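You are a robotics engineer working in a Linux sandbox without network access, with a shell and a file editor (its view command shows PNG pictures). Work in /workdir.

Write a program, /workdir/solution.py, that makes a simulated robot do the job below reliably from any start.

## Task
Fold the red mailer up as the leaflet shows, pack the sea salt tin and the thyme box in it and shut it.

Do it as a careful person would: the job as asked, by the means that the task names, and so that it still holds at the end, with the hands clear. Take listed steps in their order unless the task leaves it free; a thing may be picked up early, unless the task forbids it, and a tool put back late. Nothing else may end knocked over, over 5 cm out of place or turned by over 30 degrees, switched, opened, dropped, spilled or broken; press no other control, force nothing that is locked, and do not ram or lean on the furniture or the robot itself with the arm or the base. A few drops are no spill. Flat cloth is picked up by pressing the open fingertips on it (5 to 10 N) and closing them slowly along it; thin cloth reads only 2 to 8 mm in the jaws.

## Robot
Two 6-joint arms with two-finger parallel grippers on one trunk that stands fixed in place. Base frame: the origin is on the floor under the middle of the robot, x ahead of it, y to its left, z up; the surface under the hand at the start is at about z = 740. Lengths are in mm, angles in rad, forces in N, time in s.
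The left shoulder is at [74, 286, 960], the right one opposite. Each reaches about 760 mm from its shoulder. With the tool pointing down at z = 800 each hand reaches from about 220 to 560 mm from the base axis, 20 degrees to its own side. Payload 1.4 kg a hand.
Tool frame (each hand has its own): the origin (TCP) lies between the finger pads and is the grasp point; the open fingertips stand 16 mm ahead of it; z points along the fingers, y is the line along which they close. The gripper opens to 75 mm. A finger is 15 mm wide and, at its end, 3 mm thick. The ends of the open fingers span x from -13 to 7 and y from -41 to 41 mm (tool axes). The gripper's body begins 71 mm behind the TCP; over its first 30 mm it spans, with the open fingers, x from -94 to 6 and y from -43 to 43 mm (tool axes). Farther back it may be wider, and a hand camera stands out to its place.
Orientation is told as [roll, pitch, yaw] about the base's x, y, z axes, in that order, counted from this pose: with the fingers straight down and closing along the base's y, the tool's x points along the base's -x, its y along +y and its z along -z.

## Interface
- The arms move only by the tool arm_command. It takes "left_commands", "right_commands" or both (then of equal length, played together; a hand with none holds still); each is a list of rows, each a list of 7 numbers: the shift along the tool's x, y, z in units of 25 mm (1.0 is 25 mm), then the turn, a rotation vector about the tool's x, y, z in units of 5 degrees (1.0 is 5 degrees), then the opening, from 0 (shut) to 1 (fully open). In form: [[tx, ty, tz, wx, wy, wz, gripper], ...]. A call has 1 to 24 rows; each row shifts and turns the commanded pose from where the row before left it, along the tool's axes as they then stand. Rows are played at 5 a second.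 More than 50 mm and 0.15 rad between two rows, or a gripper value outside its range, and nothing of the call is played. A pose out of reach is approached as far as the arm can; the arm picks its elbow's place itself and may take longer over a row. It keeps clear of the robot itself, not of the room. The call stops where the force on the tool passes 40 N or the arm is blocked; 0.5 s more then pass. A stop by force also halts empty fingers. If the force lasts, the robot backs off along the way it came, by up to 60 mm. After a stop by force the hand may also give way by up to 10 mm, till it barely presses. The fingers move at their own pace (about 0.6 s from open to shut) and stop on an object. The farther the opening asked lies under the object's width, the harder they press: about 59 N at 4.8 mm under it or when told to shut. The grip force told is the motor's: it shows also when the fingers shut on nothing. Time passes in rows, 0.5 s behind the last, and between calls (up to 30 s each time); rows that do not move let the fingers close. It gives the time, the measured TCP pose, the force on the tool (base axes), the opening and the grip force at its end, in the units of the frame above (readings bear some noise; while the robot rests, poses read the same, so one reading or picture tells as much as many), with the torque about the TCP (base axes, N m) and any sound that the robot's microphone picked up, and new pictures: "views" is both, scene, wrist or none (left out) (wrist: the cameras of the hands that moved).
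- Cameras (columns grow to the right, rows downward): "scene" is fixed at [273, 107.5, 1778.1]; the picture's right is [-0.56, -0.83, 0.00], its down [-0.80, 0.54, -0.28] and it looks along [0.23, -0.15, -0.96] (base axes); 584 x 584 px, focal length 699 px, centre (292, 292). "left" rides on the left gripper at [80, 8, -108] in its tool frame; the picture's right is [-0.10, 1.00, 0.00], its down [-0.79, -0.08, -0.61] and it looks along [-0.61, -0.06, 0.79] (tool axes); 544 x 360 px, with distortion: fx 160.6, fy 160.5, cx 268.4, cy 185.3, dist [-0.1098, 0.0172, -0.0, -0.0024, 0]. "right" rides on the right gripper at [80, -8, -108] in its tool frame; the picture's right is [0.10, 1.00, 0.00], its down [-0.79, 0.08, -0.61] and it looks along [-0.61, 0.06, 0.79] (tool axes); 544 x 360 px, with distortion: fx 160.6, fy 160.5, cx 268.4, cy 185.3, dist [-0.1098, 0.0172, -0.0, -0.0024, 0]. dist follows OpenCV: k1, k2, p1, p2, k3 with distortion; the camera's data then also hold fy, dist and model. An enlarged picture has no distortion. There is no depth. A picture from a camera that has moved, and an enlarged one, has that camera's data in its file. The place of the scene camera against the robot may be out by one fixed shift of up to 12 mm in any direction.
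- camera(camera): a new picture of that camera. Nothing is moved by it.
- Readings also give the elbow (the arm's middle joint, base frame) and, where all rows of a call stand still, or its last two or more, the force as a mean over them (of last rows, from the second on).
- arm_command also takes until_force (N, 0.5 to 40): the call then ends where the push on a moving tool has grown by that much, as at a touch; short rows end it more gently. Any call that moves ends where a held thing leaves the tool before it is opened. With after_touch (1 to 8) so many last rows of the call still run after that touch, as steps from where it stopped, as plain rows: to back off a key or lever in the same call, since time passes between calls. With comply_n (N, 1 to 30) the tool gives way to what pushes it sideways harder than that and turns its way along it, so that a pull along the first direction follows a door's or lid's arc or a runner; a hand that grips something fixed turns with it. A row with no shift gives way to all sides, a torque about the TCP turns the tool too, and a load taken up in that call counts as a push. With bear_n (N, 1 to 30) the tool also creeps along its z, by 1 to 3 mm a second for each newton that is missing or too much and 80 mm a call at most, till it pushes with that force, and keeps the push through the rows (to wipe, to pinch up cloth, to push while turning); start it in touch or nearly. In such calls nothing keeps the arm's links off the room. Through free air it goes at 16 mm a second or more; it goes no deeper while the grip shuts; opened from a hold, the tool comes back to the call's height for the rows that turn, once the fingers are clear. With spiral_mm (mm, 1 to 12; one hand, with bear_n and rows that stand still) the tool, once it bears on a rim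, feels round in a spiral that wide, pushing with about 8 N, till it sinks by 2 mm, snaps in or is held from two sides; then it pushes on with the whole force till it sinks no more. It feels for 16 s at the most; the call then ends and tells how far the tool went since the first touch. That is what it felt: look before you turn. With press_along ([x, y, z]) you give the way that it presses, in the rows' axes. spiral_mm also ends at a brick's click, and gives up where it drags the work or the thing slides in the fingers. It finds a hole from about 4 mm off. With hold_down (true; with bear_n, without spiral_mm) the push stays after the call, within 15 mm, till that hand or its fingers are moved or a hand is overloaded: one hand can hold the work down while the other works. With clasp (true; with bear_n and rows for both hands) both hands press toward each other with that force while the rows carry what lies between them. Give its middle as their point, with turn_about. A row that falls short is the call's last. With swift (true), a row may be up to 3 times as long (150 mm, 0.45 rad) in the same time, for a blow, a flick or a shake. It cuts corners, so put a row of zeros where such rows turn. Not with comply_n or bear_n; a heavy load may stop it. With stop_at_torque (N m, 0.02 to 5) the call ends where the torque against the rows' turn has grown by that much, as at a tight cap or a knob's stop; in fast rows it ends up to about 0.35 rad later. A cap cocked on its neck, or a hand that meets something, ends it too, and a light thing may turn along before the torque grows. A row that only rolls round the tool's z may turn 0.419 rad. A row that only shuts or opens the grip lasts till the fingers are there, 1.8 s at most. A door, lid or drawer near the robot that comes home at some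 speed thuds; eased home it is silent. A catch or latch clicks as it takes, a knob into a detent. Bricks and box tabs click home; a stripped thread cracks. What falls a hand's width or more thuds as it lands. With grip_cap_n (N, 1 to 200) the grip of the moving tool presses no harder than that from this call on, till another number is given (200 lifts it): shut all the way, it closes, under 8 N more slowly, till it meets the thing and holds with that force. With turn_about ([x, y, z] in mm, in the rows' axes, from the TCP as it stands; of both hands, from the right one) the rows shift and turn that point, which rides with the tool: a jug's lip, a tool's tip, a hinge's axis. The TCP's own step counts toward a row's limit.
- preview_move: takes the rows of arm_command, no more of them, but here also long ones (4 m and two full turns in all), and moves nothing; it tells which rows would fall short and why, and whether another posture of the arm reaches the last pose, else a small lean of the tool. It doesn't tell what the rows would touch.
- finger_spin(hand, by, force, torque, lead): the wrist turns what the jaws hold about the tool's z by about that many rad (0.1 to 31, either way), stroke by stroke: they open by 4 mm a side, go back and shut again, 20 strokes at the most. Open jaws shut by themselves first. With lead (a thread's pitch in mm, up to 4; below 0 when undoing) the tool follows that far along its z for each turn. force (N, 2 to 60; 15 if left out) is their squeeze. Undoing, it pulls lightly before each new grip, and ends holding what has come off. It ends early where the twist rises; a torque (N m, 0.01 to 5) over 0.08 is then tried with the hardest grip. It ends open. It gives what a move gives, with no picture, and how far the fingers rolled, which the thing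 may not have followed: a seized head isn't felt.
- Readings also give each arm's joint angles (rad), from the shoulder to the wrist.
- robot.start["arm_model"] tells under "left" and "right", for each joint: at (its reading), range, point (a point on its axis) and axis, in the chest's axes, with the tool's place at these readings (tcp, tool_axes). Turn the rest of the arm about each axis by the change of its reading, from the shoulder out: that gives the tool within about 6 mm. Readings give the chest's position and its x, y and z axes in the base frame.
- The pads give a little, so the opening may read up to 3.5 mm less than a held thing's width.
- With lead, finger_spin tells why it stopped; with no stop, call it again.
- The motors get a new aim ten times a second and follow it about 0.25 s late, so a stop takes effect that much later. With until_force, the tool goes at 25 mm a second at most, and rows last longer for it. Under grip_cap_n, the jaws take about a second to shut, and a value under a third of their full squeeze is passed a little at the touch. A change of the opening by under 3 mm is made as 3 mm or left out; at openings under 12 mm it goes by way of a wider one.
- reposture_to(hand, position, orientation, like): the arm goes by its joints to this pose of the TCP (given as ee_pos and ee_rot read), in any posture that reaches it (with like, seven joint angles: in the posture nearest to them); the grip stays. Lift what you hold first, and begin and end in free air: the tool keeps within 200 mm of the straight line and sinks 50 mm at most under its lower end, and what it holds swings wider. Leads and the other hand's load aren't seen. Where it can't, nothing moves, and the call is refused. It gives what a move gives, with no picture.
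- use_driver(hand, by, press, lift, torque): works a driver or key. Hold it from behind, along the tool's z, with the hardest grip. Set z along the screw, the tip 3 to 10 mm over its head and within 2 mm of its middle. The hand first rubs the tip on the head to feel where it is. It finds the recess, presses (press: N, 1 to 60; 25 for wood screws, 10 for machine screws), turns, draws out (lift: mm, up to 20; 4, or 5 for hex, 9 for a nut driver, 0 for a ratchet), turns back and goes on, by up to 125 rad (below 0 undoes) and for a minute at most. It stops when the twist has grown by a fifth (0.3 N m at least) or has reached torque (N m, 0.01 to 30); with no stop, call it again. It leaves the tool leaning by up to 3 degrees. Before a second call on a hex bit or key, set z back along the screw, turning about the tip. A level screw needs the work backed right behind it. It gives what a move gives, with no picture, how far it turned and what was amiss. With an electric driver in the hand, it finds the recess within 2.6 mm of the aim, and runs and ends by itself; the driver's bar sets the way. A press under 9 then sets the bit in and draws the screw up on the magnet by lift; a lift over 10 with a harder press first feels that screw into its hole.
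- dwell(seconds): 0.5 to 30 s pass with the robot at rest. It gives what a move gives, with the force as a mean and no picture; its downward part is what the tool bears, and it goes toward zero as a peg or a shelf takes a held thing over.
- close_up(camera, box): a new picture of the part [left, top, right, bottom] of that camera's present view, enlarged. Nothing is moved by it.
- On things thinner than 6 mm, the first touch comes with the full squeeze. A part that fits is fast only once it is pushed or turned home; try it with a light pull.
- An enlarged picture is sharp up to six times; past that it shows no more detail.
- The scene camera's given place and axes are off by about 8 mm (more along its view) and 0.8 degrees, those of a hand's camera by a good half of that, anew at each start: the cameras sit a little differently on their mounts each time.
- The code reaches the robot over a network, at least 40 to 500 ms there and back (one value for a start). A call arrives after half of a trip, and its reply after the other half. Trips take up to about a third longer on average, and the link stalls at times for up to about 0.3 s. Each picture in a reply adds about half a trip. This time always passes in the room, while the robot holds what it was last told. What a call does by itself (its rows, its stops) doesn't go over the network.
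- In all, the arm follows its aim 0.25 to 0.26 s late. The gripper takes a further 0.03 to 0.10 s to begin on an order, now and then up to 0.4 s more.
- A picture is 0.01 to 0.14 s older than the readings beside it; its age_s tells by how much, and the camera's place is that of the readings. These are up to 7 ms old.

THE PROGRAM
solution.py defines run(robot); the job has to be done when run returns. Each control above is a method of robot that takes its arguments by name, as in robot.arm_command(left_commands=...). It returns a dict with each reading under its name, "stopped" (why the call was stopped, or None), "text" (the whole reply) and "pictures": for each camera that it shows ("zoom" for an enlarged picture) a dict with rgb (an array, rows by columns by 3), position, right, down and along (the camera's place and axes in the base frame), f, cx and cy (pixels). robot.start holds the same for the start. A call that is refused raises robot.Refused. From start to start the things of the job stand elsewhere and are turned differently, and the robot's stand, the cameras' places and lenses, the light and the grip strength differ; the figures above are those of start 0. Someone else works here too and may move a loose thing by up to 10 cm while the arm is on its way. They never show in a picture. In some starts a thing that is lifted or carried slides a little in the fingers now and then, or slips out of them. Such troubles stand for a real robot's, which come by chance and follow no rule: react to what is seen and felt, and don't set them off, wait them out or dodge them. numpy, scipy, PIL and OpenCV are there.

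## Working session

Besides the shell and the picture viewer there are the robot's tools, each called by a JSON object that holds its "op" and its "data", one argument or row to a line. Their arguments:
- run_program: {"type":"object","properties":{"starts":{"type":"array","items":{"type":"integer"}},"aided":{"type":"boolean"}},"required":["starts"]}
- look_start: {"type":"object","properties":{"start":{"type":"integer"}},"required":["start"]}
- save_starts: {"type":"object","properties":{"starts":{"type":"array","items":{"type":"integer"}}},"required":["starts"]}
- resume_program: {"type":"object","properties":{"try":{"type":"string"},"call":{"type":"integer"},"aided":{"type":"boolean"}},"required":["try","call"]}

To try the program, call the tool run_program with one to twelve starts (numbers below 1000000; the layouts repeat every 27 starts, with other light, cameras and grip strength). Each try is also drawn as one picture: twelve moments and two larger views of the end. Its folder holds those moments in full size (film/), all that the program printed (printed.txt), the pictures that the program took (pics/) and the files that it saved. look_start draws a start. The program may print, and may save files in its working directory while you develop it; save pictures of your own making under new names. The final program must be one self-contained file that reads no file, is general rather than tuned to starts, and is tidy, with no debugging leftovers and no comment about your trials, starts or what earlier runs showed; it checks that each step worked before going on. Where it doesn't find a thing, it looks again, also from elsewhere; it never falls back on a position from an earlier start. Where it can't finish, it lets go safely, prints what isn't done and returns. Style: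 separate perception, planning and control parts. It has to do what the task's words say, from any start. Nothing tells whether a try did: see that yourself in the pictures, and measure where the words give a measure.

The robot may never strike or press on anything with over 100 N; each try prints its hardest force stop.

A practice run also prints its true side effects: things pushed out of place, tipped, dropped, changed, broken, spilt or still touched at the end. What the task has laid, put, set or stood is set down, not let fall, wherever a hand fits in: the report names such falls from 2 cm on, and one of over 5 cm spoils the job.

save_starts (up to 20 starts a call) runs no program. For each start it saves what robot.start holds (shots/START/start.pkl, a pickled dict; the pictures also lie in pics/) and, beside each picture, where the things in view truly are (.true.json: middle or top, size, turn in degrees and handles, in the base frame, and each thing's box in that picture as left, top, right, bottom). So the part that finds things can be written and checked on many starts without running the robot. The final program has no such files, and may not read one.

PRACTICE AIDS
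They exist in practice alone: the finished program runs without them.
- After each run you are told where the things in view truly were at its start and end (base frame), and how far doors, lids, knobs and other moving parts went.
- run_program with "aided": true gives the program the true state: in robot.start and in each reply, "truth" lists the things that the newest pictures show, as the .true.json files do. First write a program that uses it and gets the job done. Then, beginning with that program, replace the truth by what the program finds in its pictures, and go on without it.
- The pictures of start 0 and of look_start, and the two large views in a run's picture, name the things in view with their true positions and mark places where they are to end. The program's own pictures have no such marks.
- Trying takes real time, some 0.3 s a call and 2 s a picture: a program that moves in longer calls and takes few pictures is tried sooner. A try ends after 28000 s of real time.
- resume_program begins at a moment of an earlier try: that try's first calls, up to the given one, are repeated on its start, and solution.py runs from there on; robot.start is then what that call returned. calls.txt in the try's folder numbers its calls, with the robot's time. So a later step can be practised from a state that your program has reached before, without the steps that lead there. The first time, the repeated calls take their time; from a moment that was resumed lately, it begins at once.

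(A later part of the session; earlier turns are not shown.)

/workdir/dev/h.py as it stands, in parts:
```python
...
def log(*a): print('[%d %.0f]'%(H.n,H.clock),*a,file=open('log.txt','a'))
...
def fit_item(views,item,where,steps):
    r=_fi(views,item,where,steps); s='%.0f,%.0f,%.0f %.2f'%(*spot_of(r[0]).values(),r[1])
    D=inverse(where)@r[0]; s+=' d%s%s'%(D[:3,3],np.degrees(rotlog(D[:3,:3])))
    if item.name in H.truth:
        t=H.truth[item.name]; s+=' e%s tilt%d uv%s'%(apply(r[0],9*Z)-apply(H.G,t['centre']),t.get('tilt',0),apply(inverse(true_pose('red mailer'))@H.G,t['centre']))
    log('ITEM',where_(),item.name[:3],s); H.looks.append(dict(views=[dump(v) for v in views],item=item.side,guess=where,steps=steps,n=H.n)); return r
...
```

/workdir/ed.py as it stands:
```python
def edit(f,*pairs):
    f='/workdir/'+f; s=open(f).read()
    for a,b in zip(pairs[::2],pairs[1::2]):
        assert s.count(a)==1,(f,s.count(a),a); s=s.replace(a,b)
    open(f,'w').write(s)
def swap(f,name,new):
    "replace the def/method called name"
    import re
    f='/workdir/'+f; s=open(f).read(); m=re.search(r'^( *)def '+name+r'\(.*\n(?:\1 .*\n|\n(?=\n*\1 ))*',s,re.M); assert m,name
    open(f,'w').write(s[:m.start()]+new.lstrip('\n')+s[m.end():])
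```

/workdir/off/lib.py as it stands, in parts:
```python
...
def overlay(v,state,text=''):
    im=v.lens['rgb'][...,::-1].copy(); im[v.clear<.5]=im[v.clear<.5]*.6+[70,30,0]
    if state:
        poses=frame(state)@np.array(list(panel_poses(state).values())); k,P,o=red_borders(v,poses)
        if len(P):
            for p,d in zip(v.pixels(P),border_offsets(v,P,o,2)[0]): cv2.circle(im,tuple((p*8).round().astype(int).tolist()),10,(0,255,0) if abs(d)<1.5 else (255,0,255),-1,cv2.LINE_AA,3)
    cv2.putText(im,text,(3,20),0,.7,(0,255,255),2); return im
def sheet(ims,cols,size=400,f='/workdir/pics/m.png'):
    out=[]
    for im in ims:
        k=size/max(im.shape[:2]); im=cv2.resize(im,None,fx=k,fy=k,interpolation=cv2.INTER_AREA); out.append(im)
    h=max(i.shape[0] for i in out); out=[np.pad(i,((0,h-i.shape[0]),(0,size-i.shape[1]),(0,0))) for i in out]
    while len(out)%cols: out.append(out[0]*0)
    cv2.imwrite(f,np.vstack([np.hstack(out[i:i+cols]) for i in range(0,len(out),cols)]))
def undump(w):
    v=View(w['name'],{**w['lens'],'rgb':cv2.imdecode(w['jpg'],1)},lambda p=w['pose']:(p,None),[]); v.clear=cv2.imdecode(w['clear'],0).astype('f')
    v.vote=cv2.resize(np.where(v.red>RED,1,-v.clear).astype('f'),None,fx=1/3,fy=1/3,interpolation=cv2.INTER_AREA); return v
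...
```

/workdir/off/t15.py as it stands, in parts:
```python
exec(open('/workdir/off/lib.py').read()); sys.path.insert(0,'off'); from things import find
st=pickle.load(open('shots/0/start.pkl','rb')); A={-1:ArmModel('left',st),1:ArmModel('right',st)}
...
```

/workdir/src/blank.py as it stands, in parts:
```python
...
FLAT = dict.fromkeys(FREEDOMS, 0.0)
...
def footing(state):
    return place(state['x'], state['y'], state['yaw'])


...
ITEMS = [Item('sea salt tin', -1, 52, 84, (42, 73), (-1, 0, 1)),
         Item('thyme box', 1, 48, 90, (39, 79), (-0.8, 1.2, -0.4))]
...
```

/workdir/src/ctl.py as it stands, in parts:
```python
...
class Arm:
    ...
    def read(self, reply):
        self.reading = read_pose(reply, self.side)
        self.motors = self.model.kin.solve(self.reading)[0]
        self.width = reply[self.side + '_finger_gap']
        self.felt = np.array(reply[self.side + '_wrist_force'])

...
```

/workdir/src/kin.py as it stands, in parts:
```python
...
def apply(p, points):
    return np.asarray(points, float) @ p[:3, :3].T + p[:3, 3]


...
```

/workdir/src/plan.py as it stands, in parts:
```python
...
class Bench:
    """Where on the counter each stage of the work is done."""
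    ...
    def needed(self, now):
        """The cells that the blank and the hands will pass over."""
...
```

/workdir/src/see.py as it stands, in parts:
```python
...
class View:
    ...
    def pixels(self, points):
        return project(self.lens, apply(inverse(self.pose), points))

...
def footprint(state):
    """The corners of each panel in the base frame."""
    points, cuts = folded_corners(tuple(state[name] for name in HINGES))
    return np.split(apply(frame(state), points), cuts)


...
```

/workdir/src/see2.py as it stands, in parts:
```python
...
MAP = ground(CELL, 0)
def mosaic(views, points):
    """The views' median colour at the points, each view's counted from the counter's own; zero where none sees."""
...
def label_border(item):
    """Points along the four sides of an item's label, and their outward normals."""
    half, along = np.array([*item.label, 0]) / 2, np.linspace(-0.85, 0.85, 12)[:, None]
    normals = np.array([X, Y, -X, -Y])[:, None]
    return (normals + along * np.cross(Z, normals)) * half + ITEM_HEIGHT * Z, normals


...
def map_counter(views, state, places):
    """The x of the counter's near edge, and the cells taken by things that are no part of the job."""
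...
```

```bash
cd /workdir; cat > lg.sh <<'E'
#!/bin/bash
# lg.sh run fromstep tostep [all]
awk -v a=$2 -v b=$3 '/ STEP /{s=$4} s>=a&&s<=b' /workdir/runs/$1/log.txt | if [ -z "$4" ]; then grep -v '^\[[0-9 ]*\]   ' ; else cat; fi | sed -E 's/^\[([0-9]+) [0-9]+\] +/\1 /; s/  +/ /g; s/\[ /[/g; s/ t-?0 / /; s/ T0//'
E
chmod +x lg.sh; ./lg.sh 059_start5 0 20 | grep -v STEP
```

```text
41 ## cal0.95
41 [[284. 261. 263. 170. 180. 180. 176. 217. 201. 119. 211. 261. 167. 177. 175. 141. 236. 173. 119. 226. 265. 283.]
 [287. 285. 284. 178. 193. 197. 187. 223. 214. 126. 222. 285. 170. 182. 187. 152. 241. 187. 128. 241. 284. 287.]]
41 gauge [-4.9 -3.8] -0.3357661112957686
43 ITEM search:5 sea 288,328,150 0.68 d[1. 3. 0.][0. 0. 0.4] e[0.6 -0.5 0. ] tilt0 uv[298.1 255.2 9. ]
45 ITEM search:5 thy 454,-305,84 0.88 d[-0. -1.2 0. ][0. 0. -0.4] e[-0.6 0.4 0. ] tilt0 uv[-309.3 8.4 9. ]
45 bench 196.0 [382. 0.]
48 ITEM pick:16 sea 293,334,-30 0.61 d[1.5 7.8 0. ][0. 0. -0.4] e[5.7 5.5 0. ] tilt0 uv[298.1 255.2 9. ]
57 ITEM put_aside:9 sea 349,360,-78 0.35 d[0.8 5.2 0. ][0. 0. 0.] e[19.1 6.2 0. ] tilt0 uv[329.2 215.7 9. ]
61 ITEM pick:16 thy 452,-306,-96 0.84 d[0.8 -1.2 0. ][0. 0. 0.] e[-1.9 -0.2 0. ] tilt0 uv[-309.3 8.4 9. ]
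69 ITEM put_aside:9 thy 432,-357,-98 0.85 d[1.5 -3.5 0. ][0. 0. 0.] e[-1.7 -1.5 0. ] tilt0 uv[-361.4 22.1 9. ]
75 LOOK bring_blank:10 s200/202 l160/170 r180/190 @502,0,83 e0.1,0.3,0.0
80 LOOK bring_blank:15 s285/285 l204/210 r205/207 @432,-4,84 e0.2,-0.4,-0.1
88 LOOK bring_blank:10 s180/181 l163/172 r167/176 @432,-4,83 e0.4,-0.1,-0.2
93 LOOK bring_blank:15 s278/286 l199/210 r201/211 @425,27,124 e-0.2,-0.4,-0.7
100 LOOK bring_blank:10 s174/181 l128/138 r143/153 @424,27,124 e0.1,0.2,-0.7
105 LOOK bring_blank:15 s286/286 l236/249 r191/203 @416,47,162 e-0.4,-0.2,-0.0
110 LOOK bring_blank:10 s182/185 l158/164 r174/181 @415,47,162 e-0.1,-0.1,-0.0
115 LOOK bring_blank:15 s253/261 l223/233 r214/226 @396,50,-167 e-0.8,-0.3,0.0
121 LOOK bring_blank:10 s195/206 l145/157 r171/179 @396,50,-167 e-0.7,-0.3,-0.0
126 LOOK bring_blank:15 s247/248 l267/279 r203/211 @389,20,-134 e-0.1,0.0,-0.2
131 LOOK bring_blank:10 s167/169 l152/165 r132/139 @389,20,-133 e-0.0,-0.4,-0.2
136 LOOK bring_blank:15 s281/282 l267/280 r227/233 @389,5,-115 e0.2,0.2,-0.5
141 LOOK flip:3 s220/229 l256/270 r126/133 @389,5,-115 e0.1,0.1,-0.6
151 LOOK flip:10 s281/281 l263/276 r247/251 @389,2,-115 e-0.7,0.4,-0.6 Ri=20(21)
155 LOOK flip:3 s219/224 l186/198 r141/151 @389,3,-115 t1 e-0.8,0.1,-0.5
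167 LOOK flip:10 s281/281 l260/271 r237/245 @387,3,-115 t1 e0.1,0.0,-0.6 ft=19(20)
174 LOOK flip:3 s215/215 l228/241 r168/181 @387,3,-115 t1 e-0.2,-0.2,-0.6
186 LOOK flip:10 s279/284 l244/274 r227/240 @384,4,-115 e-0.4,0.1,0.3 bk=13(15)
190 LOOK flip:3 s260/266 l136/144 r204/217 @384,4,-115 t1 e-0.4,0.1,0.3
200 LOOK flip:10 s279/284 l231/265 r205/221 @385,6,-115 t1 e-0.4,-0.1,0.3 Rt=4(0) Li=19(20)
208 LOOK raise_front:7 s263/271 l158/204 r197/213 @385,6,-115 t1 e-0.0,-0.0,0.3 Rt=4(0)
221 LOOK raise_front:16 s262/344 l263/326 r187/208 @356,26,-126 t16 e-0.4,-2.2,-0.5 T15 ft=80(79) Rt=4(-0) Lfe=-8(-14) Rfe=-5(-14)
227 LOOK raise_back:6 s223/346 l102/157 r163/172 @356,25,-126 t16 e-0.7,-1.5,-0.5 T15 Ro=-4(0) Lfe=-13(-14) Rfe=-4(-14)
243 LOOK raise_back:15 s233/270 l293/323 r269/281 @356,26,-126 t1 e-0.9,-0.1,-0.2 bk=84(84) Rt=4(-0) Ri=16(21) Rfe=-14(-14) Lbe=-7(-7) Rbe=-7(-7) Rw=2(1)
248 LOOK hold_front:7 s194/222 l152/213 r271/285 @356,26,-126 t1 e-1.0,-0.2,-0.2 Li=15(19)
261 LOOK hold_front:16 s253/285 l132/152 r213/303 @402,-0,-90 e-0.9,1.6,0.2 T1 ft=89(89) Rt=5(-0) Ri=15(21)
274 LOOK fold_ear:7 s277/315 l117/141 r247/269 @401,1,-91 e-0.9,1.6,-0.2 bk=76(75) Rt=4(-0) Ri=13(21) Rbe=89(88)
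287 LOOK fold_ear:7 s285/304 l118/142 r263/283 @401,1,-90 e-1.1,1.7,-0.1 Rt=5(-0) Ri=12(21) Rfe=91(91)
315 LOOK roll_side:24 s232/265 l119/131 r225/247 @401,2,-90 e-2.0,1.9,0.3 bk=88(88) Ro=89(90) Rt=90(95) Ri=90(86) Rfe=90(89) Rbe=90(90)
320 LOOK hold_front:6 s311/350 l231/344 r250/274 @401,2,-90 e-1.9,1.7,0.3 Lt=4(-0) Rt=77(94) Ri=90(86)
325 LOOK hold_front:7 s174/193 l236/349 r188/227 @401,1,-90 e-1.5,1.4,0.3 Rt=68(94) Li=14(19) Ri=90(86)
332 LOOK hold_front:16 s193/213 l234/253 r110/122 @400,1,-89 e-0.9,1.0,0.4 T1 ft=89(89) Lt=5(-0) Rt=66(94) Li=13(19) Ri=90(86)
345 LOOK fold_ear:7 s198/217 l256/295 r108/117 @399,-1,-89 e-1.2,1.3,0.4 T1 Lt=4(-0) Rt=65(94) Li=11(19) Ri=90(86) Lbe=87(87)
359 LOOK fold_ear:7 s201/214 l268/343 r115/136 @399,-4,-89 e-0.5,1.3,-0.1 Lt=5(-0) Rt=64(94) Li=10(19) Ri=90(86) Lfe=87(86)
384 LOOK roll_side:24 s164/204 l245/285 r135/153 @399,-5,-89 e-0.2,0.7,-0.1 bk=90(90) Lo=90(90) Lt=91(95) Rt=63(94) Li=90(86) Ri=90(86) Lfe=90(90) Lbe=90(90)
390 LOOK hold_front:7 s157/184 l242/346 r181/205 @398,-5,-90 e-0.5,0.9,-0.2 Lt=87(94) Rt=64(94) Li=90(86) Ri=90(86)
400 LOOK hold_front:16 s175/196 l287/302 r142/155 @418,1,-90 e0.3,2.3,0.0 T1 ft=88(90) Rt=63(94) Li=90(86) Ri=90(86)
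405 ITEM pick:16 sea 347,366,-87 0.03 d[-5.5 -1. 0. ][0. 0. -9.] e[-65. 7.8 0. ] tilt0 uv[-356.1 0.2 9. ]
405 ## 15!pick:the sea salt tin has moved
413 LOOK complete:10 s301/329 l237/346 r241/266 @418,2,-90 e-0.7,2.2,-0.6 Lt=75(94) Rt=63(94) Li=90(86) Ri=90(86)
413 ## 15#2
419 ITEM search:5 sea 414,358,102 0.87 d[0.8 1. 0. ][0. 0. 0.4] e[1.7 0.3 0. ] tilt0 uv[-356.1 0.2 9. ]
422 ITEM pick:16 sea 416,359,-78 0.74 d[-0.8 2.2 0. ][0. 0. -0.8] e[3.7 1.5 0. ] tilt0 uv[-356.1 0.2 9. ]
431 LOOK pack:9 s295/331 l242/257 r308/318 @419,3,-90 t1 e-1.0,2.5,-0.5 Lt=71(94) Rt=82(94) Li=90(86)
438 LOOK pack:10 s171/188 l233/278 r217/252 @418,3,-90 t1 e-1.0,2.1,-0.6 Lt=71(94) Rt=76(94) Li=90(86) Ri=90(86)
439 ITEM pack:13 sea 401,35,-90 0.43 d[0.9 0.5 0. ][0. 0. 0.] e[3.1 0.4 1.2] tilt12 uv[-31.3 -17.5 88. ]
447 ITEM pack:21 sea 427,34,-90 0.85 d[1.5 1.5 0. ][0. 0. 0.4] e[0.9 0.6 0. ] tilt0 uv[-33. 8. 12.]
451 LOOK pack:23 s297/331 l237/348 r242/266 @419,2,-90 e-1.6,1.3,0.2 Lt=67(94) Rt=68(94) Li=90(86) Ri=90(86)
454 ITEM pick:16 thy 433,-356,-98 0.84 d[-1.5 0.2 0. ][0. 0. 0.] e[-1.2 -0.1 0. ] tilt0 uv[356. 18. 9.]
468 LOOK pack:9 s295/328 l240/349 r205/212 @420,3,-90 t1 e-2.0,1.7,0.3 Lt=83(94) Rt=65(94) Li=90(86) Ri=90(86)
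473 LOOK pack:10 s163/183 l173/294 r228/275 @419,2,-90 t1 e-1.6,1.2,0.3 Lt=77(94) Rt=63(94) Li=90(86) Ri=90(86)
474 ITEM pack:13 thy 405,-31,-90 0.45 d[-0.9 3.8 -0.6][0.7 0. 0. ] e[5.6 0.9 0. ] tilt12 uv[31. -19. 88.]
482 ITEM pack:21 thy 421,-35,-91 0.83 d[3.7 -3.2 0. ][0. 0. -0.7] e[0.7 0.8 0. ] tilt0 uv[37. 2. 12.]
486 LOOK pack:23 s302/330 l238/348 r245/269 @420,2,-90 e-0.7,1.5,0.2 Lt=69(94) Rt=64(94) Li=90(86) Ri=90(86)
491 LOOK hold_front:7 s228/252 l180/197 r242/295 @419,2,-90 e-0.5,1.1,0.2 Lt=67(94) Rt=72(94) Li=90(86) Ri=90(86)
502 LOOK hold_front:16 s221/251 l125/144 r225/247 @421,-0,-89 e-1.0,1.4,-0.1 T1 ft=89(90) Lt=67(94) Rt=78(94) Li=90(86) Ri=90(86)
508 LOOK hold_tuck:5 s190/219 l139/157 r226/308 @422,-0,-89 e-1.0,1.6,0.1 T1 Lt=64(94) Rt=83(94) Li=90(86) Ri=90(86)
520 LOOK fold_tuck:10 s226/241 l257/363 r218/244 @421,-1,-89 e-1.5,0.9,-0.2 ld=-6(-6) tk=70(70) Lt=64(94) Rt=72(94) Li=90(86) Ri=90(86)
532 LOOK fold_wing:16 s207/226 l271/381 r203/214 @421,-1,-90 e-0.5,1.8,-0.2 Lt=64(94) Rt=68(94) Li=90(86) Ri=90(86) Lw=102(102)
537 LOOK fold_wing:4 s328/360 l230/369 r229/280 @421,-1,-90 e-1.0,2.0,-0.5 ld=-13(-12) Lt=65(94) Rt=65(94) Li=90(86) Ri=90(86) Rbe=84(90)
545 LOOK hold_tuck:5 s324/362 l184/255 r225/284 @421,-1,-90 e-1.1,2.1,-0.5 Lt=66(94) Rt=68(94) Li=90(86) Ri=90(86)
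551 LOOK fold_wing:9 s276/302 l158/205 r261/290 @421,0,-90 e-1.4,2.4,-0.5 ld=-7(-6) tk=71(70) Lt=67(94) Rt=68(94) Li=90(86) Ri=90(86) Lw=98(102)
561 LOOK fold_wing:16 s291/323 l156/195 r276/307 @420,0,-90 e-1.4,2.1,-0.5 Lt=67(94) Rt=68(94) Li=90(86) Ri=90(86) Rw=101(102)
567 LOOK shut:2 s303/376 l218/346 r264/319 @420,0,-90 e-1.7,2.1,-0.5 ld=-14(-12) tk=66(66) Lt=65(94) Rt=65(94) Li=90(86) Ri=90(86) Rbe=82(90)
572 LOOK shut:3 s102/116 l228/372 r152/173 @420,-1,-89 e-0.4,2.4,0.3 Lt=63(94) Rt=64(94) Li=90(86) Ri=90(86) Rbe=82(90)
593 LOST shut:15 s183/299 l44/349 r87/287 @459,-11,-93 e-3.0,13.6,-0.4 ft=77(91) bk=130(91) ld=-4(54) tk=78(46) Ro=83(90) Lt=66(94) Rt=69(93) Li=93(86) Ri=90(86) Rbe=88 Lw=104(101) Rw=93(101)
596 LOOK shut:15 s196/315 l232/337 r188/364 @445,-9,88 t1 e-4.7,-0.1,179.9 ft=89(91) bk=91(91) ld=90(54) tk=90(46) Lo=84(90) Ro=95(90) Lt=63(94) Rt=64(93) Li=90(86) Ri=90(86) Lfe=90 Rfe=90 Lbe=90 Rbe=81 Lw=90(101) Rw=90(101)
596 ## DONE
```

```bash
cd /workdir; cat > lg.py <<'E'
#!/usr/bin/env python3
"lg.py run from to [all]"
import sys,re,glob
s=-1; said={}; d=sorted(glob.glob('/workdir/runs/'+(sys.argv[1] if '_' in sys.argv[1] else '*_start'+sys.argv[1])))[-1]; prev=None; out=[]
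for l in open(d+'/log.txt'):
    m=re.match(r'\[(\d+) (\d+)\] (.*)',l)
    if not m: continue
    n,t=m[1],m[3]
    if t.startswith('STEP'): s=int(t.split()[1]); continue
    def f(m):
        v=(int(m[2]),int(m[3] or m[2])); o=said.get(m[1],(0,0))
        if max(abs(v[0]-o[0]),abs(v[1]-o[1]))<=4 or not m[3] and abs(v[0]-o[0])<=4: return ''
        said[m[1]]=v; return m[0] if v[0]!=v[1] else ' %s=%d'%(m[1],v[0])
    t=re.sub(r' (\w+)=(-?\d+)(?:\((-?\d+)\))?',f,t)
    lo,hi=int(sys.argv[2]),int(sys.argv[3])
    if not (lo<=s<=hi if hi<30 else lo<=int(n)<=hi) or t.startswith('  ') and len(sys.argv)<5: continue
    t=re.sub(r' ([slr])(\d+)/(\d+)',lambda m:' %s%d'%(m[1],100*int(m[2])/max(1,int(m[3]))),t)
    t=re.sub(r' t-?[01] ',' ',t); t=re.sub(r' T[01]\b','',t); t=re.sub(r'-?\d+\.\d*(?=[ ,\]]|$)',lambda m:m[0] if re.match(r'0\.\d\d',m[0]) else '%d'%round(float(m[0])),t); t=' '.join(t.replace('LOOK ','L ').replace('[ ','[').split())
    key=t.split()[0]
    if key==prev and ':' in key and 'stop' not in out[-1] and 'heard' not in out[-1] and sys.argv[4:]!=['full']: out.pop()
    prev=key; out.append(n+' '+t)
print('\n'.join(out))
E
chmod +x lg.py; rm lg.sh; ./lg.py 9 1 2; ./lg.py 9 5 5; ./lg.py 9 15 15 | head -5; ./lg.py 9 20 20 full | head -50; ./lg.py 0 7 9 | head -22; ./lg.py 5 20 20 full | tail -24
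```

```text
48 ITEM pick:16 sea 378,255,-110 0.06 d[14 3 0 ][0 0 11] e[-74 -14 0 ] tilt0 uv[-299 38 9]
48 ## 1!pick:the sea salt tin has moved
56 L complete:10 s99 l96 r96 @413,-30,-90 e0,0,0
56 ## 1#2
62 ITEM search:5 sea 452,269,58 0.81 d[2 -1 0 ][0 0 -2] e[0 -1 0 ] tilt0 uv[-299 38 9]
65 ITEM pick:16 sea 452,269,-122 0.82 d[0 0 0][0 0 0] e[0 -1 0 ] tilt0 uv[-299 38 9]
75 ITEM put_aside:9 sea 531,276,-91 0.36 d[0 3 0 ][0 0 2] e[10 0 0 ] tilt0 uv[-306 107 9]
79 ITEM pick:16 thy 563,-243,-172 0.84 d[-1 -1 0 ][0 0 0] e[0 2 0 ] tilt0 uv[214 151 9]
93 ITEM put_aside:9 thy 563,-266,-86 0.84 d[1 -5 0 ][0 0 0] e[-2 -1 0 ] tilt0 uv[234 153 9]
137 L flip:3 s99 l94 r92 @388,-8,-112 e0,0,0
148 L flip:10 s100 l96 r94 @384,-7,-113 e0,0,0
148 ## 5#2
152 L flip:3 s100 l95 r92 @384,-6,-113 e0,0,0
161 L flip:10 s99 l93 r94 @381,-5,-114 t16 e1,-3,0 T16 bk=16
377 L hold_front:7 s88 l82 r63 @413,-5,-89 e1,1,0 Ro=74(52) Lt=85(94) Ri=90(63)
377 ## 15!hold_front:the mailer has moved
385 L complete:10 s72 l91 r64 @412,-4,-89 e0,1,0 Lt=71(94)
385 ## 15#2
388 ITEM pick:16 sea 531,275,-91 0.32 d[0 0 0 ][0 0 0] e[10 -1 0 ] tilt0 uv[-276 119 9 ]
534 shut:1 l m60,-13,31 g15 F0,-7,-2
535 shut:1 l m-2,4,-4 g0 F1,-11,-2
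536 shut:2 l m-1,2,0 g0 F2,-10,-1 r m3,0,1 g0 F1,11,0
539 L shut:2 s91 l66 r63 @421,6,-90 e-2,1,0 ld=-13
540 shut:3 r m0,0,1 g62 F6,-10,-5
543 L shut:3 s93 l65 r92 @421,6,-90 e-2,1,0 Lt=59(94)
544 shut:7 r m1,-1,-3 g62 F5,-11,-1
545 shut:7 r m1,-1,-3 g62 F6,-11,-2
546 shut:7 r m1,-2,-3 g62 F-7,12,4
547 shut:7 r m0,-2,2 g62 F5,-14,0
548 shut:7 r m1,-3,1 g62 F7,-15,1
549 shut:7 r m1,-2,2 g63 F3,-8,3
550 shut:8 r m0,6,6 g33 F1,-1,1 stopped in row 5 (right hand): the held thing left the tool; the commanded pose is now the measured one
551 shut:8 r m-1,5,6 g32 F-2,8,4
552 shut:10 r m-6,2,34 g33 F2,2,10
553 shut:10 r m-16,11,33 g33 F5,-5,18
554 shut:10 r m-20,20,49 g35 F1,2,12
555 shut:10 r m-26,25,48 g34 F3,-2,17
556 shut:10 r m-32,25,53 g31 F2,-2,15
557 shut:10 r m-24,13,28 g32 F-2,-3,12
558 shut:12 r m7,-8,-12 g70 F5,-7,1
559 shut:12 r m3,-1,5 g70 F3,-2,17
560 shut:12 r m2,-4,2 g70 F1,-1,26
561 shut:13
562 shut:15 l m-1,-1,-3 g0 F-1,11,0 r m-41,-12,-4 g13 F1,-9,-1
563 shut:15 l m-1,-1,-3 g0 F-1,11,0 r m2,1,0 g0 F-2,-11,-1
566 L shut:15 s95 l86 r76 @457,39,-94 e-2,1,0 ld=-1(0) Ro=50(51) Rt=36(49) Ri=85(70)
566 ## 20#2
567 shut:2 l m-2,3,1 g0 F4,-13,-2 r m0,-2,0 g0 F1,-13,-2
570 L shut:2 s93 l87 r77 @457,39,-94 e-2,1,0
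571 shut:3 r m-1,-2,2 g62 F8,-10,-4
572 shut:3 r m0,-3,0 g62 F7,-12,-4
573 shut:3 r m0,0,0 g62 F9,-13,-5
576 L shut:3 s96 l87 r86 @456,39,-94 e-1,1,-1
577 shut:7 r m0,-3,-6 g62 F6,-13,-1
578 shut:7 r m1,-3,-4 g62 F6,-14,-2
579 shut:7 r m2,2,1 g62 F-1,-2,-2
580 shut:7 r m4,-9,-12 g62 F-3,4,6
581 shut:7 r m10,-15,-22 g62 F-6,8,1
582 shut:7 r m20,-23,-17 g62 F-9,14,2
583 shut:8 r m11,-4,20 g54 F4,-5,-5
584 shut:10 r m5,-17,1 g54 F-5,6,3
585 shut:10 r m0,-9,1 g53 F3,-4,8
586 shut:10 r m-12,-8,21 g53 F-3,2,6
587 shut:10 r m-18,4,21 g52 F1,-3,12
588 shut:10 r m-29,9,39 g52 F0,-2,13
589 shut:10 r m-31,9,38 g52 F1,-6,18
590 shut:12 r m-3,16,15 g70 F5,-4,4
591 shut:12 r m-3,21,38 g70 F4,-1,20
592 shut:12 r m-4,19,33 g71 F4,-3,30
133 L raise_front:7 s96 l75 r93 @388,-17,-109 e1,0,0
146 L raise_front:16 s89 l86 r90 @369,8,-126 t15 e1,-2,1 T15 ft=81 Lfe=1(-13) Rfe=-14(-13)
151 L raise_back:6 s92 l84 r96 @369,8,-126 t16 e1,-2,1 T15 Lfe=-7(-13)
168 L raise_back:15 s66 l81 r56 @390,6,-113 e0,0,0 bk=92(142) Lfe=-13(-12) Lbe=-2(-27) Rbe=1(-27) Rw=-8(-9)
173 L hold_front:7 s62 l63 r62 @390,6,-113 e0,0,0 bk=91(92)
185 LOST hold_front:16 s26 l65 r60 @401,-11,-90 e1,3,0 ft=87(89) Ri=12(20) Rfe=-6(-13) Lbe=-12(-27)
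188 LOST hold_front:16 s17 l79 r69 @401,-12,-90 e2,2,0 Lbe=-21(-27) Rbe=-24
188 ## 9!hold_front:the mailer was lost from sight
196 LOST complete:10 s44 l49 r58 @404,-11,-90 e1,6,0 Lo=-7(0) Lt=7(-0) Rfe=-17(-13) Lbe=-4(-27) Rbe=0(-27)
199 L complete:10 s50 l66 r70 @398,-11,-90 e1,0,0 Lfe=2(-12) Lbe=-28(-27) Rbe=-28(-27)
199 ## 9#2
206 L hold_front:7 s60 l76 r68 @398,-11,-90 e1,0,0
214 L hold_front:16 s61 l85 r72 @399,-11,-90 e1,0,0 Li=15(22)
230 L fold_ear:7 s65 l86 r87 @399,-10,-90 e1,0,0 bk=83(84)
230 ## 9#3
246 L fold_ear:7 s67 l92 r87 @399,-10,-90 e1,0,0 Lfe=-12
246 ## 9#4
262 L fold_ear:7 s66 l91 r88 @399,-10,-90 e1,0,0
262 ## 9#5
279 L fold_ear:7 s67 l90 r87 @399,-10,-90 e1,0,0
279 ## FAILED 9 the mailer was lost from sight
568 shut:3 r m1,-2,1 g62 F7,-11,-5
569 shut:3 r m1,-1,2 g62 F6,-12,-5
572 L shut:3 s87 l61 r87 @420,-1,-89 e0,2,0
573 shut:7 r m-2,-1,-2 g62 F4,-10,-2
574 shut:7 r m-1,-5,-1 g62 F4,-13,0
575 shut:7 r m-1,-3,1 g62 F0,-6,2
576 shut:7 r m0,-3,0 g62 F-5,6,4
577 shut:8 r m2,7,3 g33 F0,0,1 stopped in row 5 (right hand): the held thing left the tool; the commanded pose is now the measured one
578 shut:8 r m1,6,3 g31 F1,2,1
579 shut:10 r m3,-18,0 g31 F-3,4,2
580 shut:10 r m-4,1,4 g30 F-1,-1,6
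581 shut:10 r m-1,-5,-4 g33 F-5,5,-1
582 shut:10 r m-1,-4,-4 g33 F-6,4,-2
583 shut:10 r m2,-6,-7 g33 F1,0,4
584 shut:10 r m1,-1,-3 g33 F-5,5,-3
585 shut:12 r m-1,4,3 g70 F4,-6,3
586 shut:12 r m-1,2,11 g70 F5,-3,13
587 shut:12 r m1,-2,4 g71 F0,0,24
588 shut:13
589 shut:15 l m2,-3,1 g0 F0,-4,-1 r m-28,-8,-1 g9 F-1,-10,-1
590 shut:15 l m2,-3,1 g0 F-1,-3,0 r m3,1,-1 g0 F-2,-11,-2
593 LOST shut:15 s61 l12 r30 @459,-11,-93 e-3,14,0 ft=77(91) bk=130(91) ld=-4(54) tk=78(46) Ro=83(90) Rw=93(101)
596 L shut:15 s62 l68 r51 @445,-9,88 e-5,0,180 ft=89(91) bk=91 ld=90(54) tk=90(46) Lo=84(90) Ro=95(90) Lw=90(101)
596 ## DONE
```

```bash
cd /workdir; for n in 9 5; do for s in 11 14; do echo "== $n $s"; ./lg.py $n $s $s a | cut -c1-110 | sed 's/roll_side//;s/stopped in row.*//' | tail -n +5; done; done; ./lg.py 9 12 13
```

```text
== 9 11
278 :10 r m0,3,0 g10 F0,-4,3
282 :11
285 :12 r m2,-3,-3 g48 F2,-6,3
286 :13 r m-4,-4,-1 g30 F0,-1,-6
287 :14 r m1,-4,0 g9 F-6,5,0
288 :15 r m0,-3,1 g9 F-2,-1,8
289 :16 r m-2,-2,6 g9 F3,-7,19
290 :18 r m2,-1,-1 g9 F2,-5,-5
291 :19 r m-1,-1,3 g40 F-1,-1,-4
292 :21 r m1,-1,0 g0 F0,2,4
293 :22 r m-3,0,2 g0 F-2,3,26
294 :24 r m6,6,-2 g0 F0,-9,0
297 L :24 s88 l92 r93 @397,5,-90 e0,1,0 bk=87(86) Ro=90 Rt=88(70) Ri=90(107)
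== 9 14
350 :10 l m0,0,-1 g10 F-4,6,-5
354 :11
355 :12 l m-1,0,-1 g48 F1,2,5
356 :13 l m3,-2,-4 g30 F1,1,-4
357 :14 l m0,-1,-3 g8 F5,5,-2
358 :15 l m0,-1,-2 g9 F3,1,5
359 :16 l m3,0,-1 g9 F3,0,14 heard: click, click
360 :18 l m-3,-2,-3 g9 F-6,-8,3
361 :19 l m-5,-1,-2 g40 F-2,-1,1
365 :21 l m0,-3,0 g0 F6,7,-2
366 :22 l m3,-4,0 g0 F1,1,24
367 :24 l m-3,9,-5 g0 F0,-10,-2
370 L :24 s88 l91 r94 @401,-4,-90 e0,1,0 bk=88 Lo=90 Lt=90(95) Li=90(86) Lw=1(2)
== 5 11
295 :10 r m0,0,-1 g10 F1,1,1
299 :11
302 :12 r m3,-1,-3 g48 F4,-4,3
303 :13 r m-4,1,1 g30 F-1,2,-5
304 :14 r m0,1,3 g8 F-5,5,0
305 :15 r m0,2,5 g9 F-1,0,8
306 :16 r m-2,0,-1 g9 F-1,0,12 heard: click, click
307 :18 r m1,0,-1 g9 F6,-8,3
308 :19 r m-5,5,2 g40 F4,-5,3
310 :21 r m1,2,1 g0 F1,1,4
311 :22 r m-1,-2,-2 g0 F1,-1,23
312 :24 r m9,6,-4 g0 F0,-10,-1
315 L :24 s87 l90 r91 @401,2,-90 e-2,2,0 bk=88 Ro=89(90) Rt=90(95) Ri=90(86)
== 5 14
367 :10 l m0,2,0 g10 F-1,-1,4
371 :11
372 :12 l m0,-2,-1 g48 F0,1,4
373 :13 l m3,-3,-2 g30 F3,4,-4
374 :14 l m0,-3,-1 g9 F7,4,0
375 :15 l m0,-3,1 g9 F3,-1,5
376 :16 l m1,-2,7 g9 F0,-2,18
377 :18 l m-1,-1,-2 g9 F-4,0,-8
378 :19 l m-2,-1,-3 g40 F0,-1,0
379 :21 l m0,-2,1 g0 F1,0,4
380 :22 l m-1,-4,-1 g0 F2,0,24 heard: click, click
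381 :24 l m-6,7,-3 g0 F-1,-9,-1
384 L :24 s80 l85 r88 @399,-5,-89 e0,1,0 Lo=90 Lt=91(95) Rt=63(94) Li=90(86)
302 L hold_front:6 s91 l91 r90 @396,5,-90 e-1,1,0 Lt=5(-0) Rt=75(70)
308 L hold_front:7 s91 l91 r78 @396,5,-90 e0,1,0 Rt=68(70) Li=17(22)
316 L hold_front:16 s91 l86 r90 @401,-3,-90 e-1,1,0
329 L fold_ear:7 s95 l93 r92 @401,-3,-90 e0,1,0 bk=82(81) Lbe=89(88)
342 L fold_ear:7 s97 l87 r95 @401,-4,-90 e0,1,0 Ro=85 Rt=67(58) Ri=90(72) Lfe=88
```

```bash
cd /workdir
cat >> off/lib.py <<'E'
import glob
def rundir(r): return sorted(glob.glob('/workdir/runs/'+(r if '_' in str(r) else '*_start%s'%r)))[-1]
def looks(r):
    d=rundir(r); L=pickle.load(open(d+'/looks.pkl','rb'))
    for l in L: l['dir']=d
    return L
def views_of(l):
    out=[]
    for w in l['views']:
        f=glob.glob(l['dir']+'/pics/%03d_*.png'%w['lens']['call'])[0]; out.append(undump({**w,'jpg':cv2.imencode('.bmp',cv2.imread(f)[...,::-1])[1]}))
    return out
def wire(v,st,im,col=(255,255,0)):
    for p in footprint({**FLAT,**st}): cv2.polylines(im,[(v.pixels(p)*8).round().clip(-3e4,3e4).astype('i4')],True,col,1,cv2.LINE_AA,3)
    return im
E
ls runs/059_start5/pics | wc -l; cat > off/t16.py <<'E'
exec(open('/workdir/off/lib.py').read())
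ims=[]
for r,ns in((5,(48,57,439)),(9,(75,388))):
  for l in looks(r):
    if 'item' in l and l['n'] in ns:
        it=ITEMS[l['item']>0]; V=views_of(l)
        for v in V:
            P,c=fit_item([v],it,l['guess'],l['steps']); im=v.lens['rgb'][...,::-1].copy(); im[v.clear<.5]=im[v.clear<.5]*.6+[70,30,0]
            for T,col in((l['guess'],(0,0,255)),(P,(0,255,0))):
                for p in v.pixels(apply(T,label_border(it)[0])).reshape(-1,2): cv2.circle(im,tuple(p.round().astype(int).tolist()),3,col,-1)
            cv2.putText(im,'%d %.2f'%(l['n'],c),(5,40),0,1.3,(0,255,255),3); ims.append(im)
l=looks(5)[0]; V=views_of(l); pl=[x['guess'] for x in looks(5)[1:3]]; e,tk=map_counter(V,l['cal'],pl); b=Bench(e,tk); im=(np.exp(mosaic(V,MAP))*128).clip(0,255)[...,::-1].astype('u1'); im[tk]=im[tk]//2+np.uint8([120,0,0]); n=b.needed(footing(l['cal'])); im[n]=im[n]//2+np.uint8([0,120,0]); ims.append(im)
sheet(ims,5,280)
E
python3 off/t16.py
```

```text
450Traceback (most recent call last):
  File "/workdir/off/t16.py", line 6, in <module>
    it=ITEMS[l['item']>0]; V=views_of(l)
                             ~~~~~~~~^^^
  File "<string>", line 34, in views_of
IndexError: list index out of range
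```

View /workdir/pics/m.png

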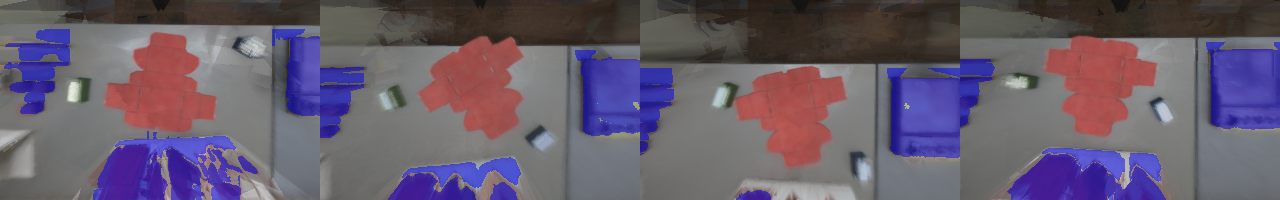

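```bash
cd /workdir; ls runs/059_start5/pics | grep png | sed -n '1,34p;220,230p' | tr '\n' ' '; sed -n '40,50p' runs/059_start5/calls.txt | tr '\n' ';'; ls runs/059_start9/pics | wc -l; grep -c "close_up\|camera" runs/059_start{5,9}/calls.txt
```

```text
000_left.png 000_right.png 000_scene.png 002_scene.png 003_left.png 004_right.png 007_left.png 009_left.png 012_left.png 014_left.png 017_left.png 019_left.png 022_left.png 024_left.png 026_left.png 029_right.png 031_right.png 034_right.png 036_right.png 039_right.png 041_right.png 044_right.png 046_right.png 048_right.png 049_scene.png 050_zoom.png 051_zoom.png 052_zoom.png 054_zoom.png 056_zoom.png 057_zoom.png 068_zoom.png 069_zoom.png 073_zoom.png 644_zoom.png 645_zoom.png 646_zoom.png 647_scene.png 648_left.png 649_right.png 40 60.7 s camera;41 60.9 s camera;42 64.2 s close_up;43 64.4 s close_up;44 66.0 s close_up;45 66.1 s close_up;46 70.2 s arm_command;47 70.3 s close_up;48 70.4 s close_up;49 71.7 s arm_command;50 72.5 s arm_command;492
runs/059_start5/calls.txt:222
runs/059_start9/calls.txt:243
```

```bash
cd /workdir; python3 - <<'E'
from ed import *
swap('off/lib.py','views_of','''
def views_of(l):
    calls=[int(x.split()[0]) for x in open(l['dir']+'/calls.txt') if 'close_up' in x or 'camera' in x]; files=sorted(glob.glob(l['dir']+'/pics/*.png'),key=lambda f:int(f.split('/')[-1].split('_')[0])); F=dict(zip(calls[::-1],files[::-1]))
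    return [undump({**w,'jpg':cv2.imencode('.bmp',cv2.imread(F[w['lens']['call']])[...,::-1])[1]}) for w in l['views']]
''')
E
python3 off/t16.py
```

```text
(no output)
```

View /workdir/pics/m.png

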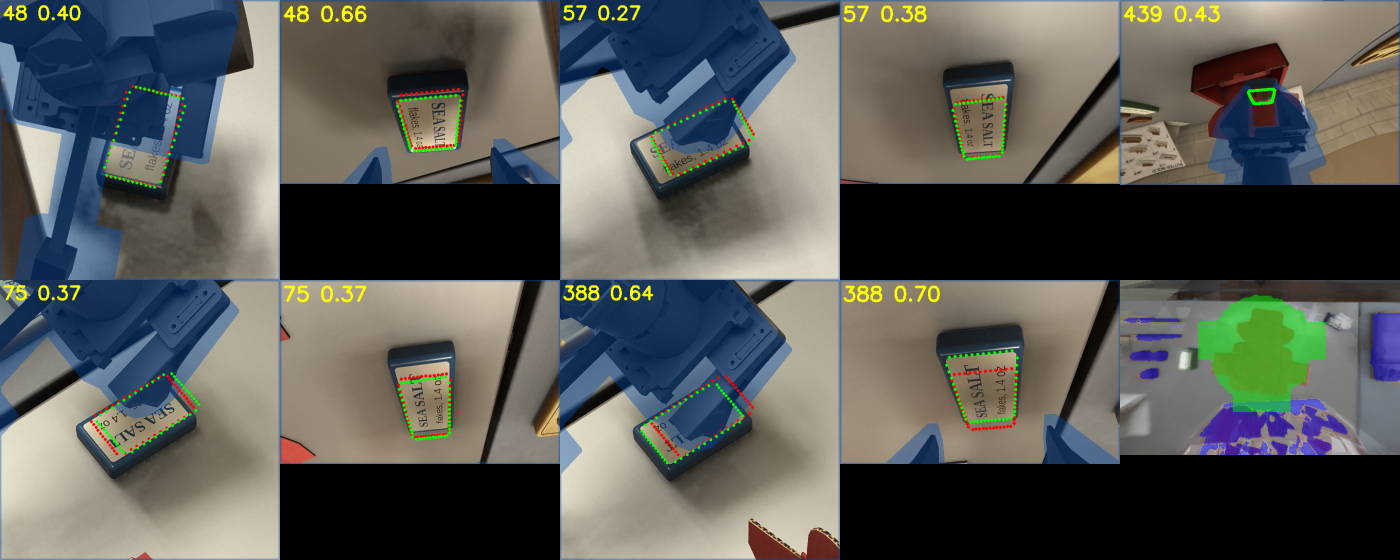

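```bash
cd /workdir; cat > off/show.py <<'E'
"show.py size run:call ..."
exec(open('/workdir/off/lib.py').read())
ims=[]
for a in sys.argv[2:]:
    r,n=a.split(':'); l=[l for l in looks(r) if l['n']==int(n)][0]; st=l['got'] or {**l['last'],**l['truth']}
    ims+=[overlay(v,st,a) for v in views_of(l)]
sheet(ims,3,int(sys.argv[1]))
E
python3 off/show.py 480 5:451 5:567 5:593
```

```text
(no output)
```

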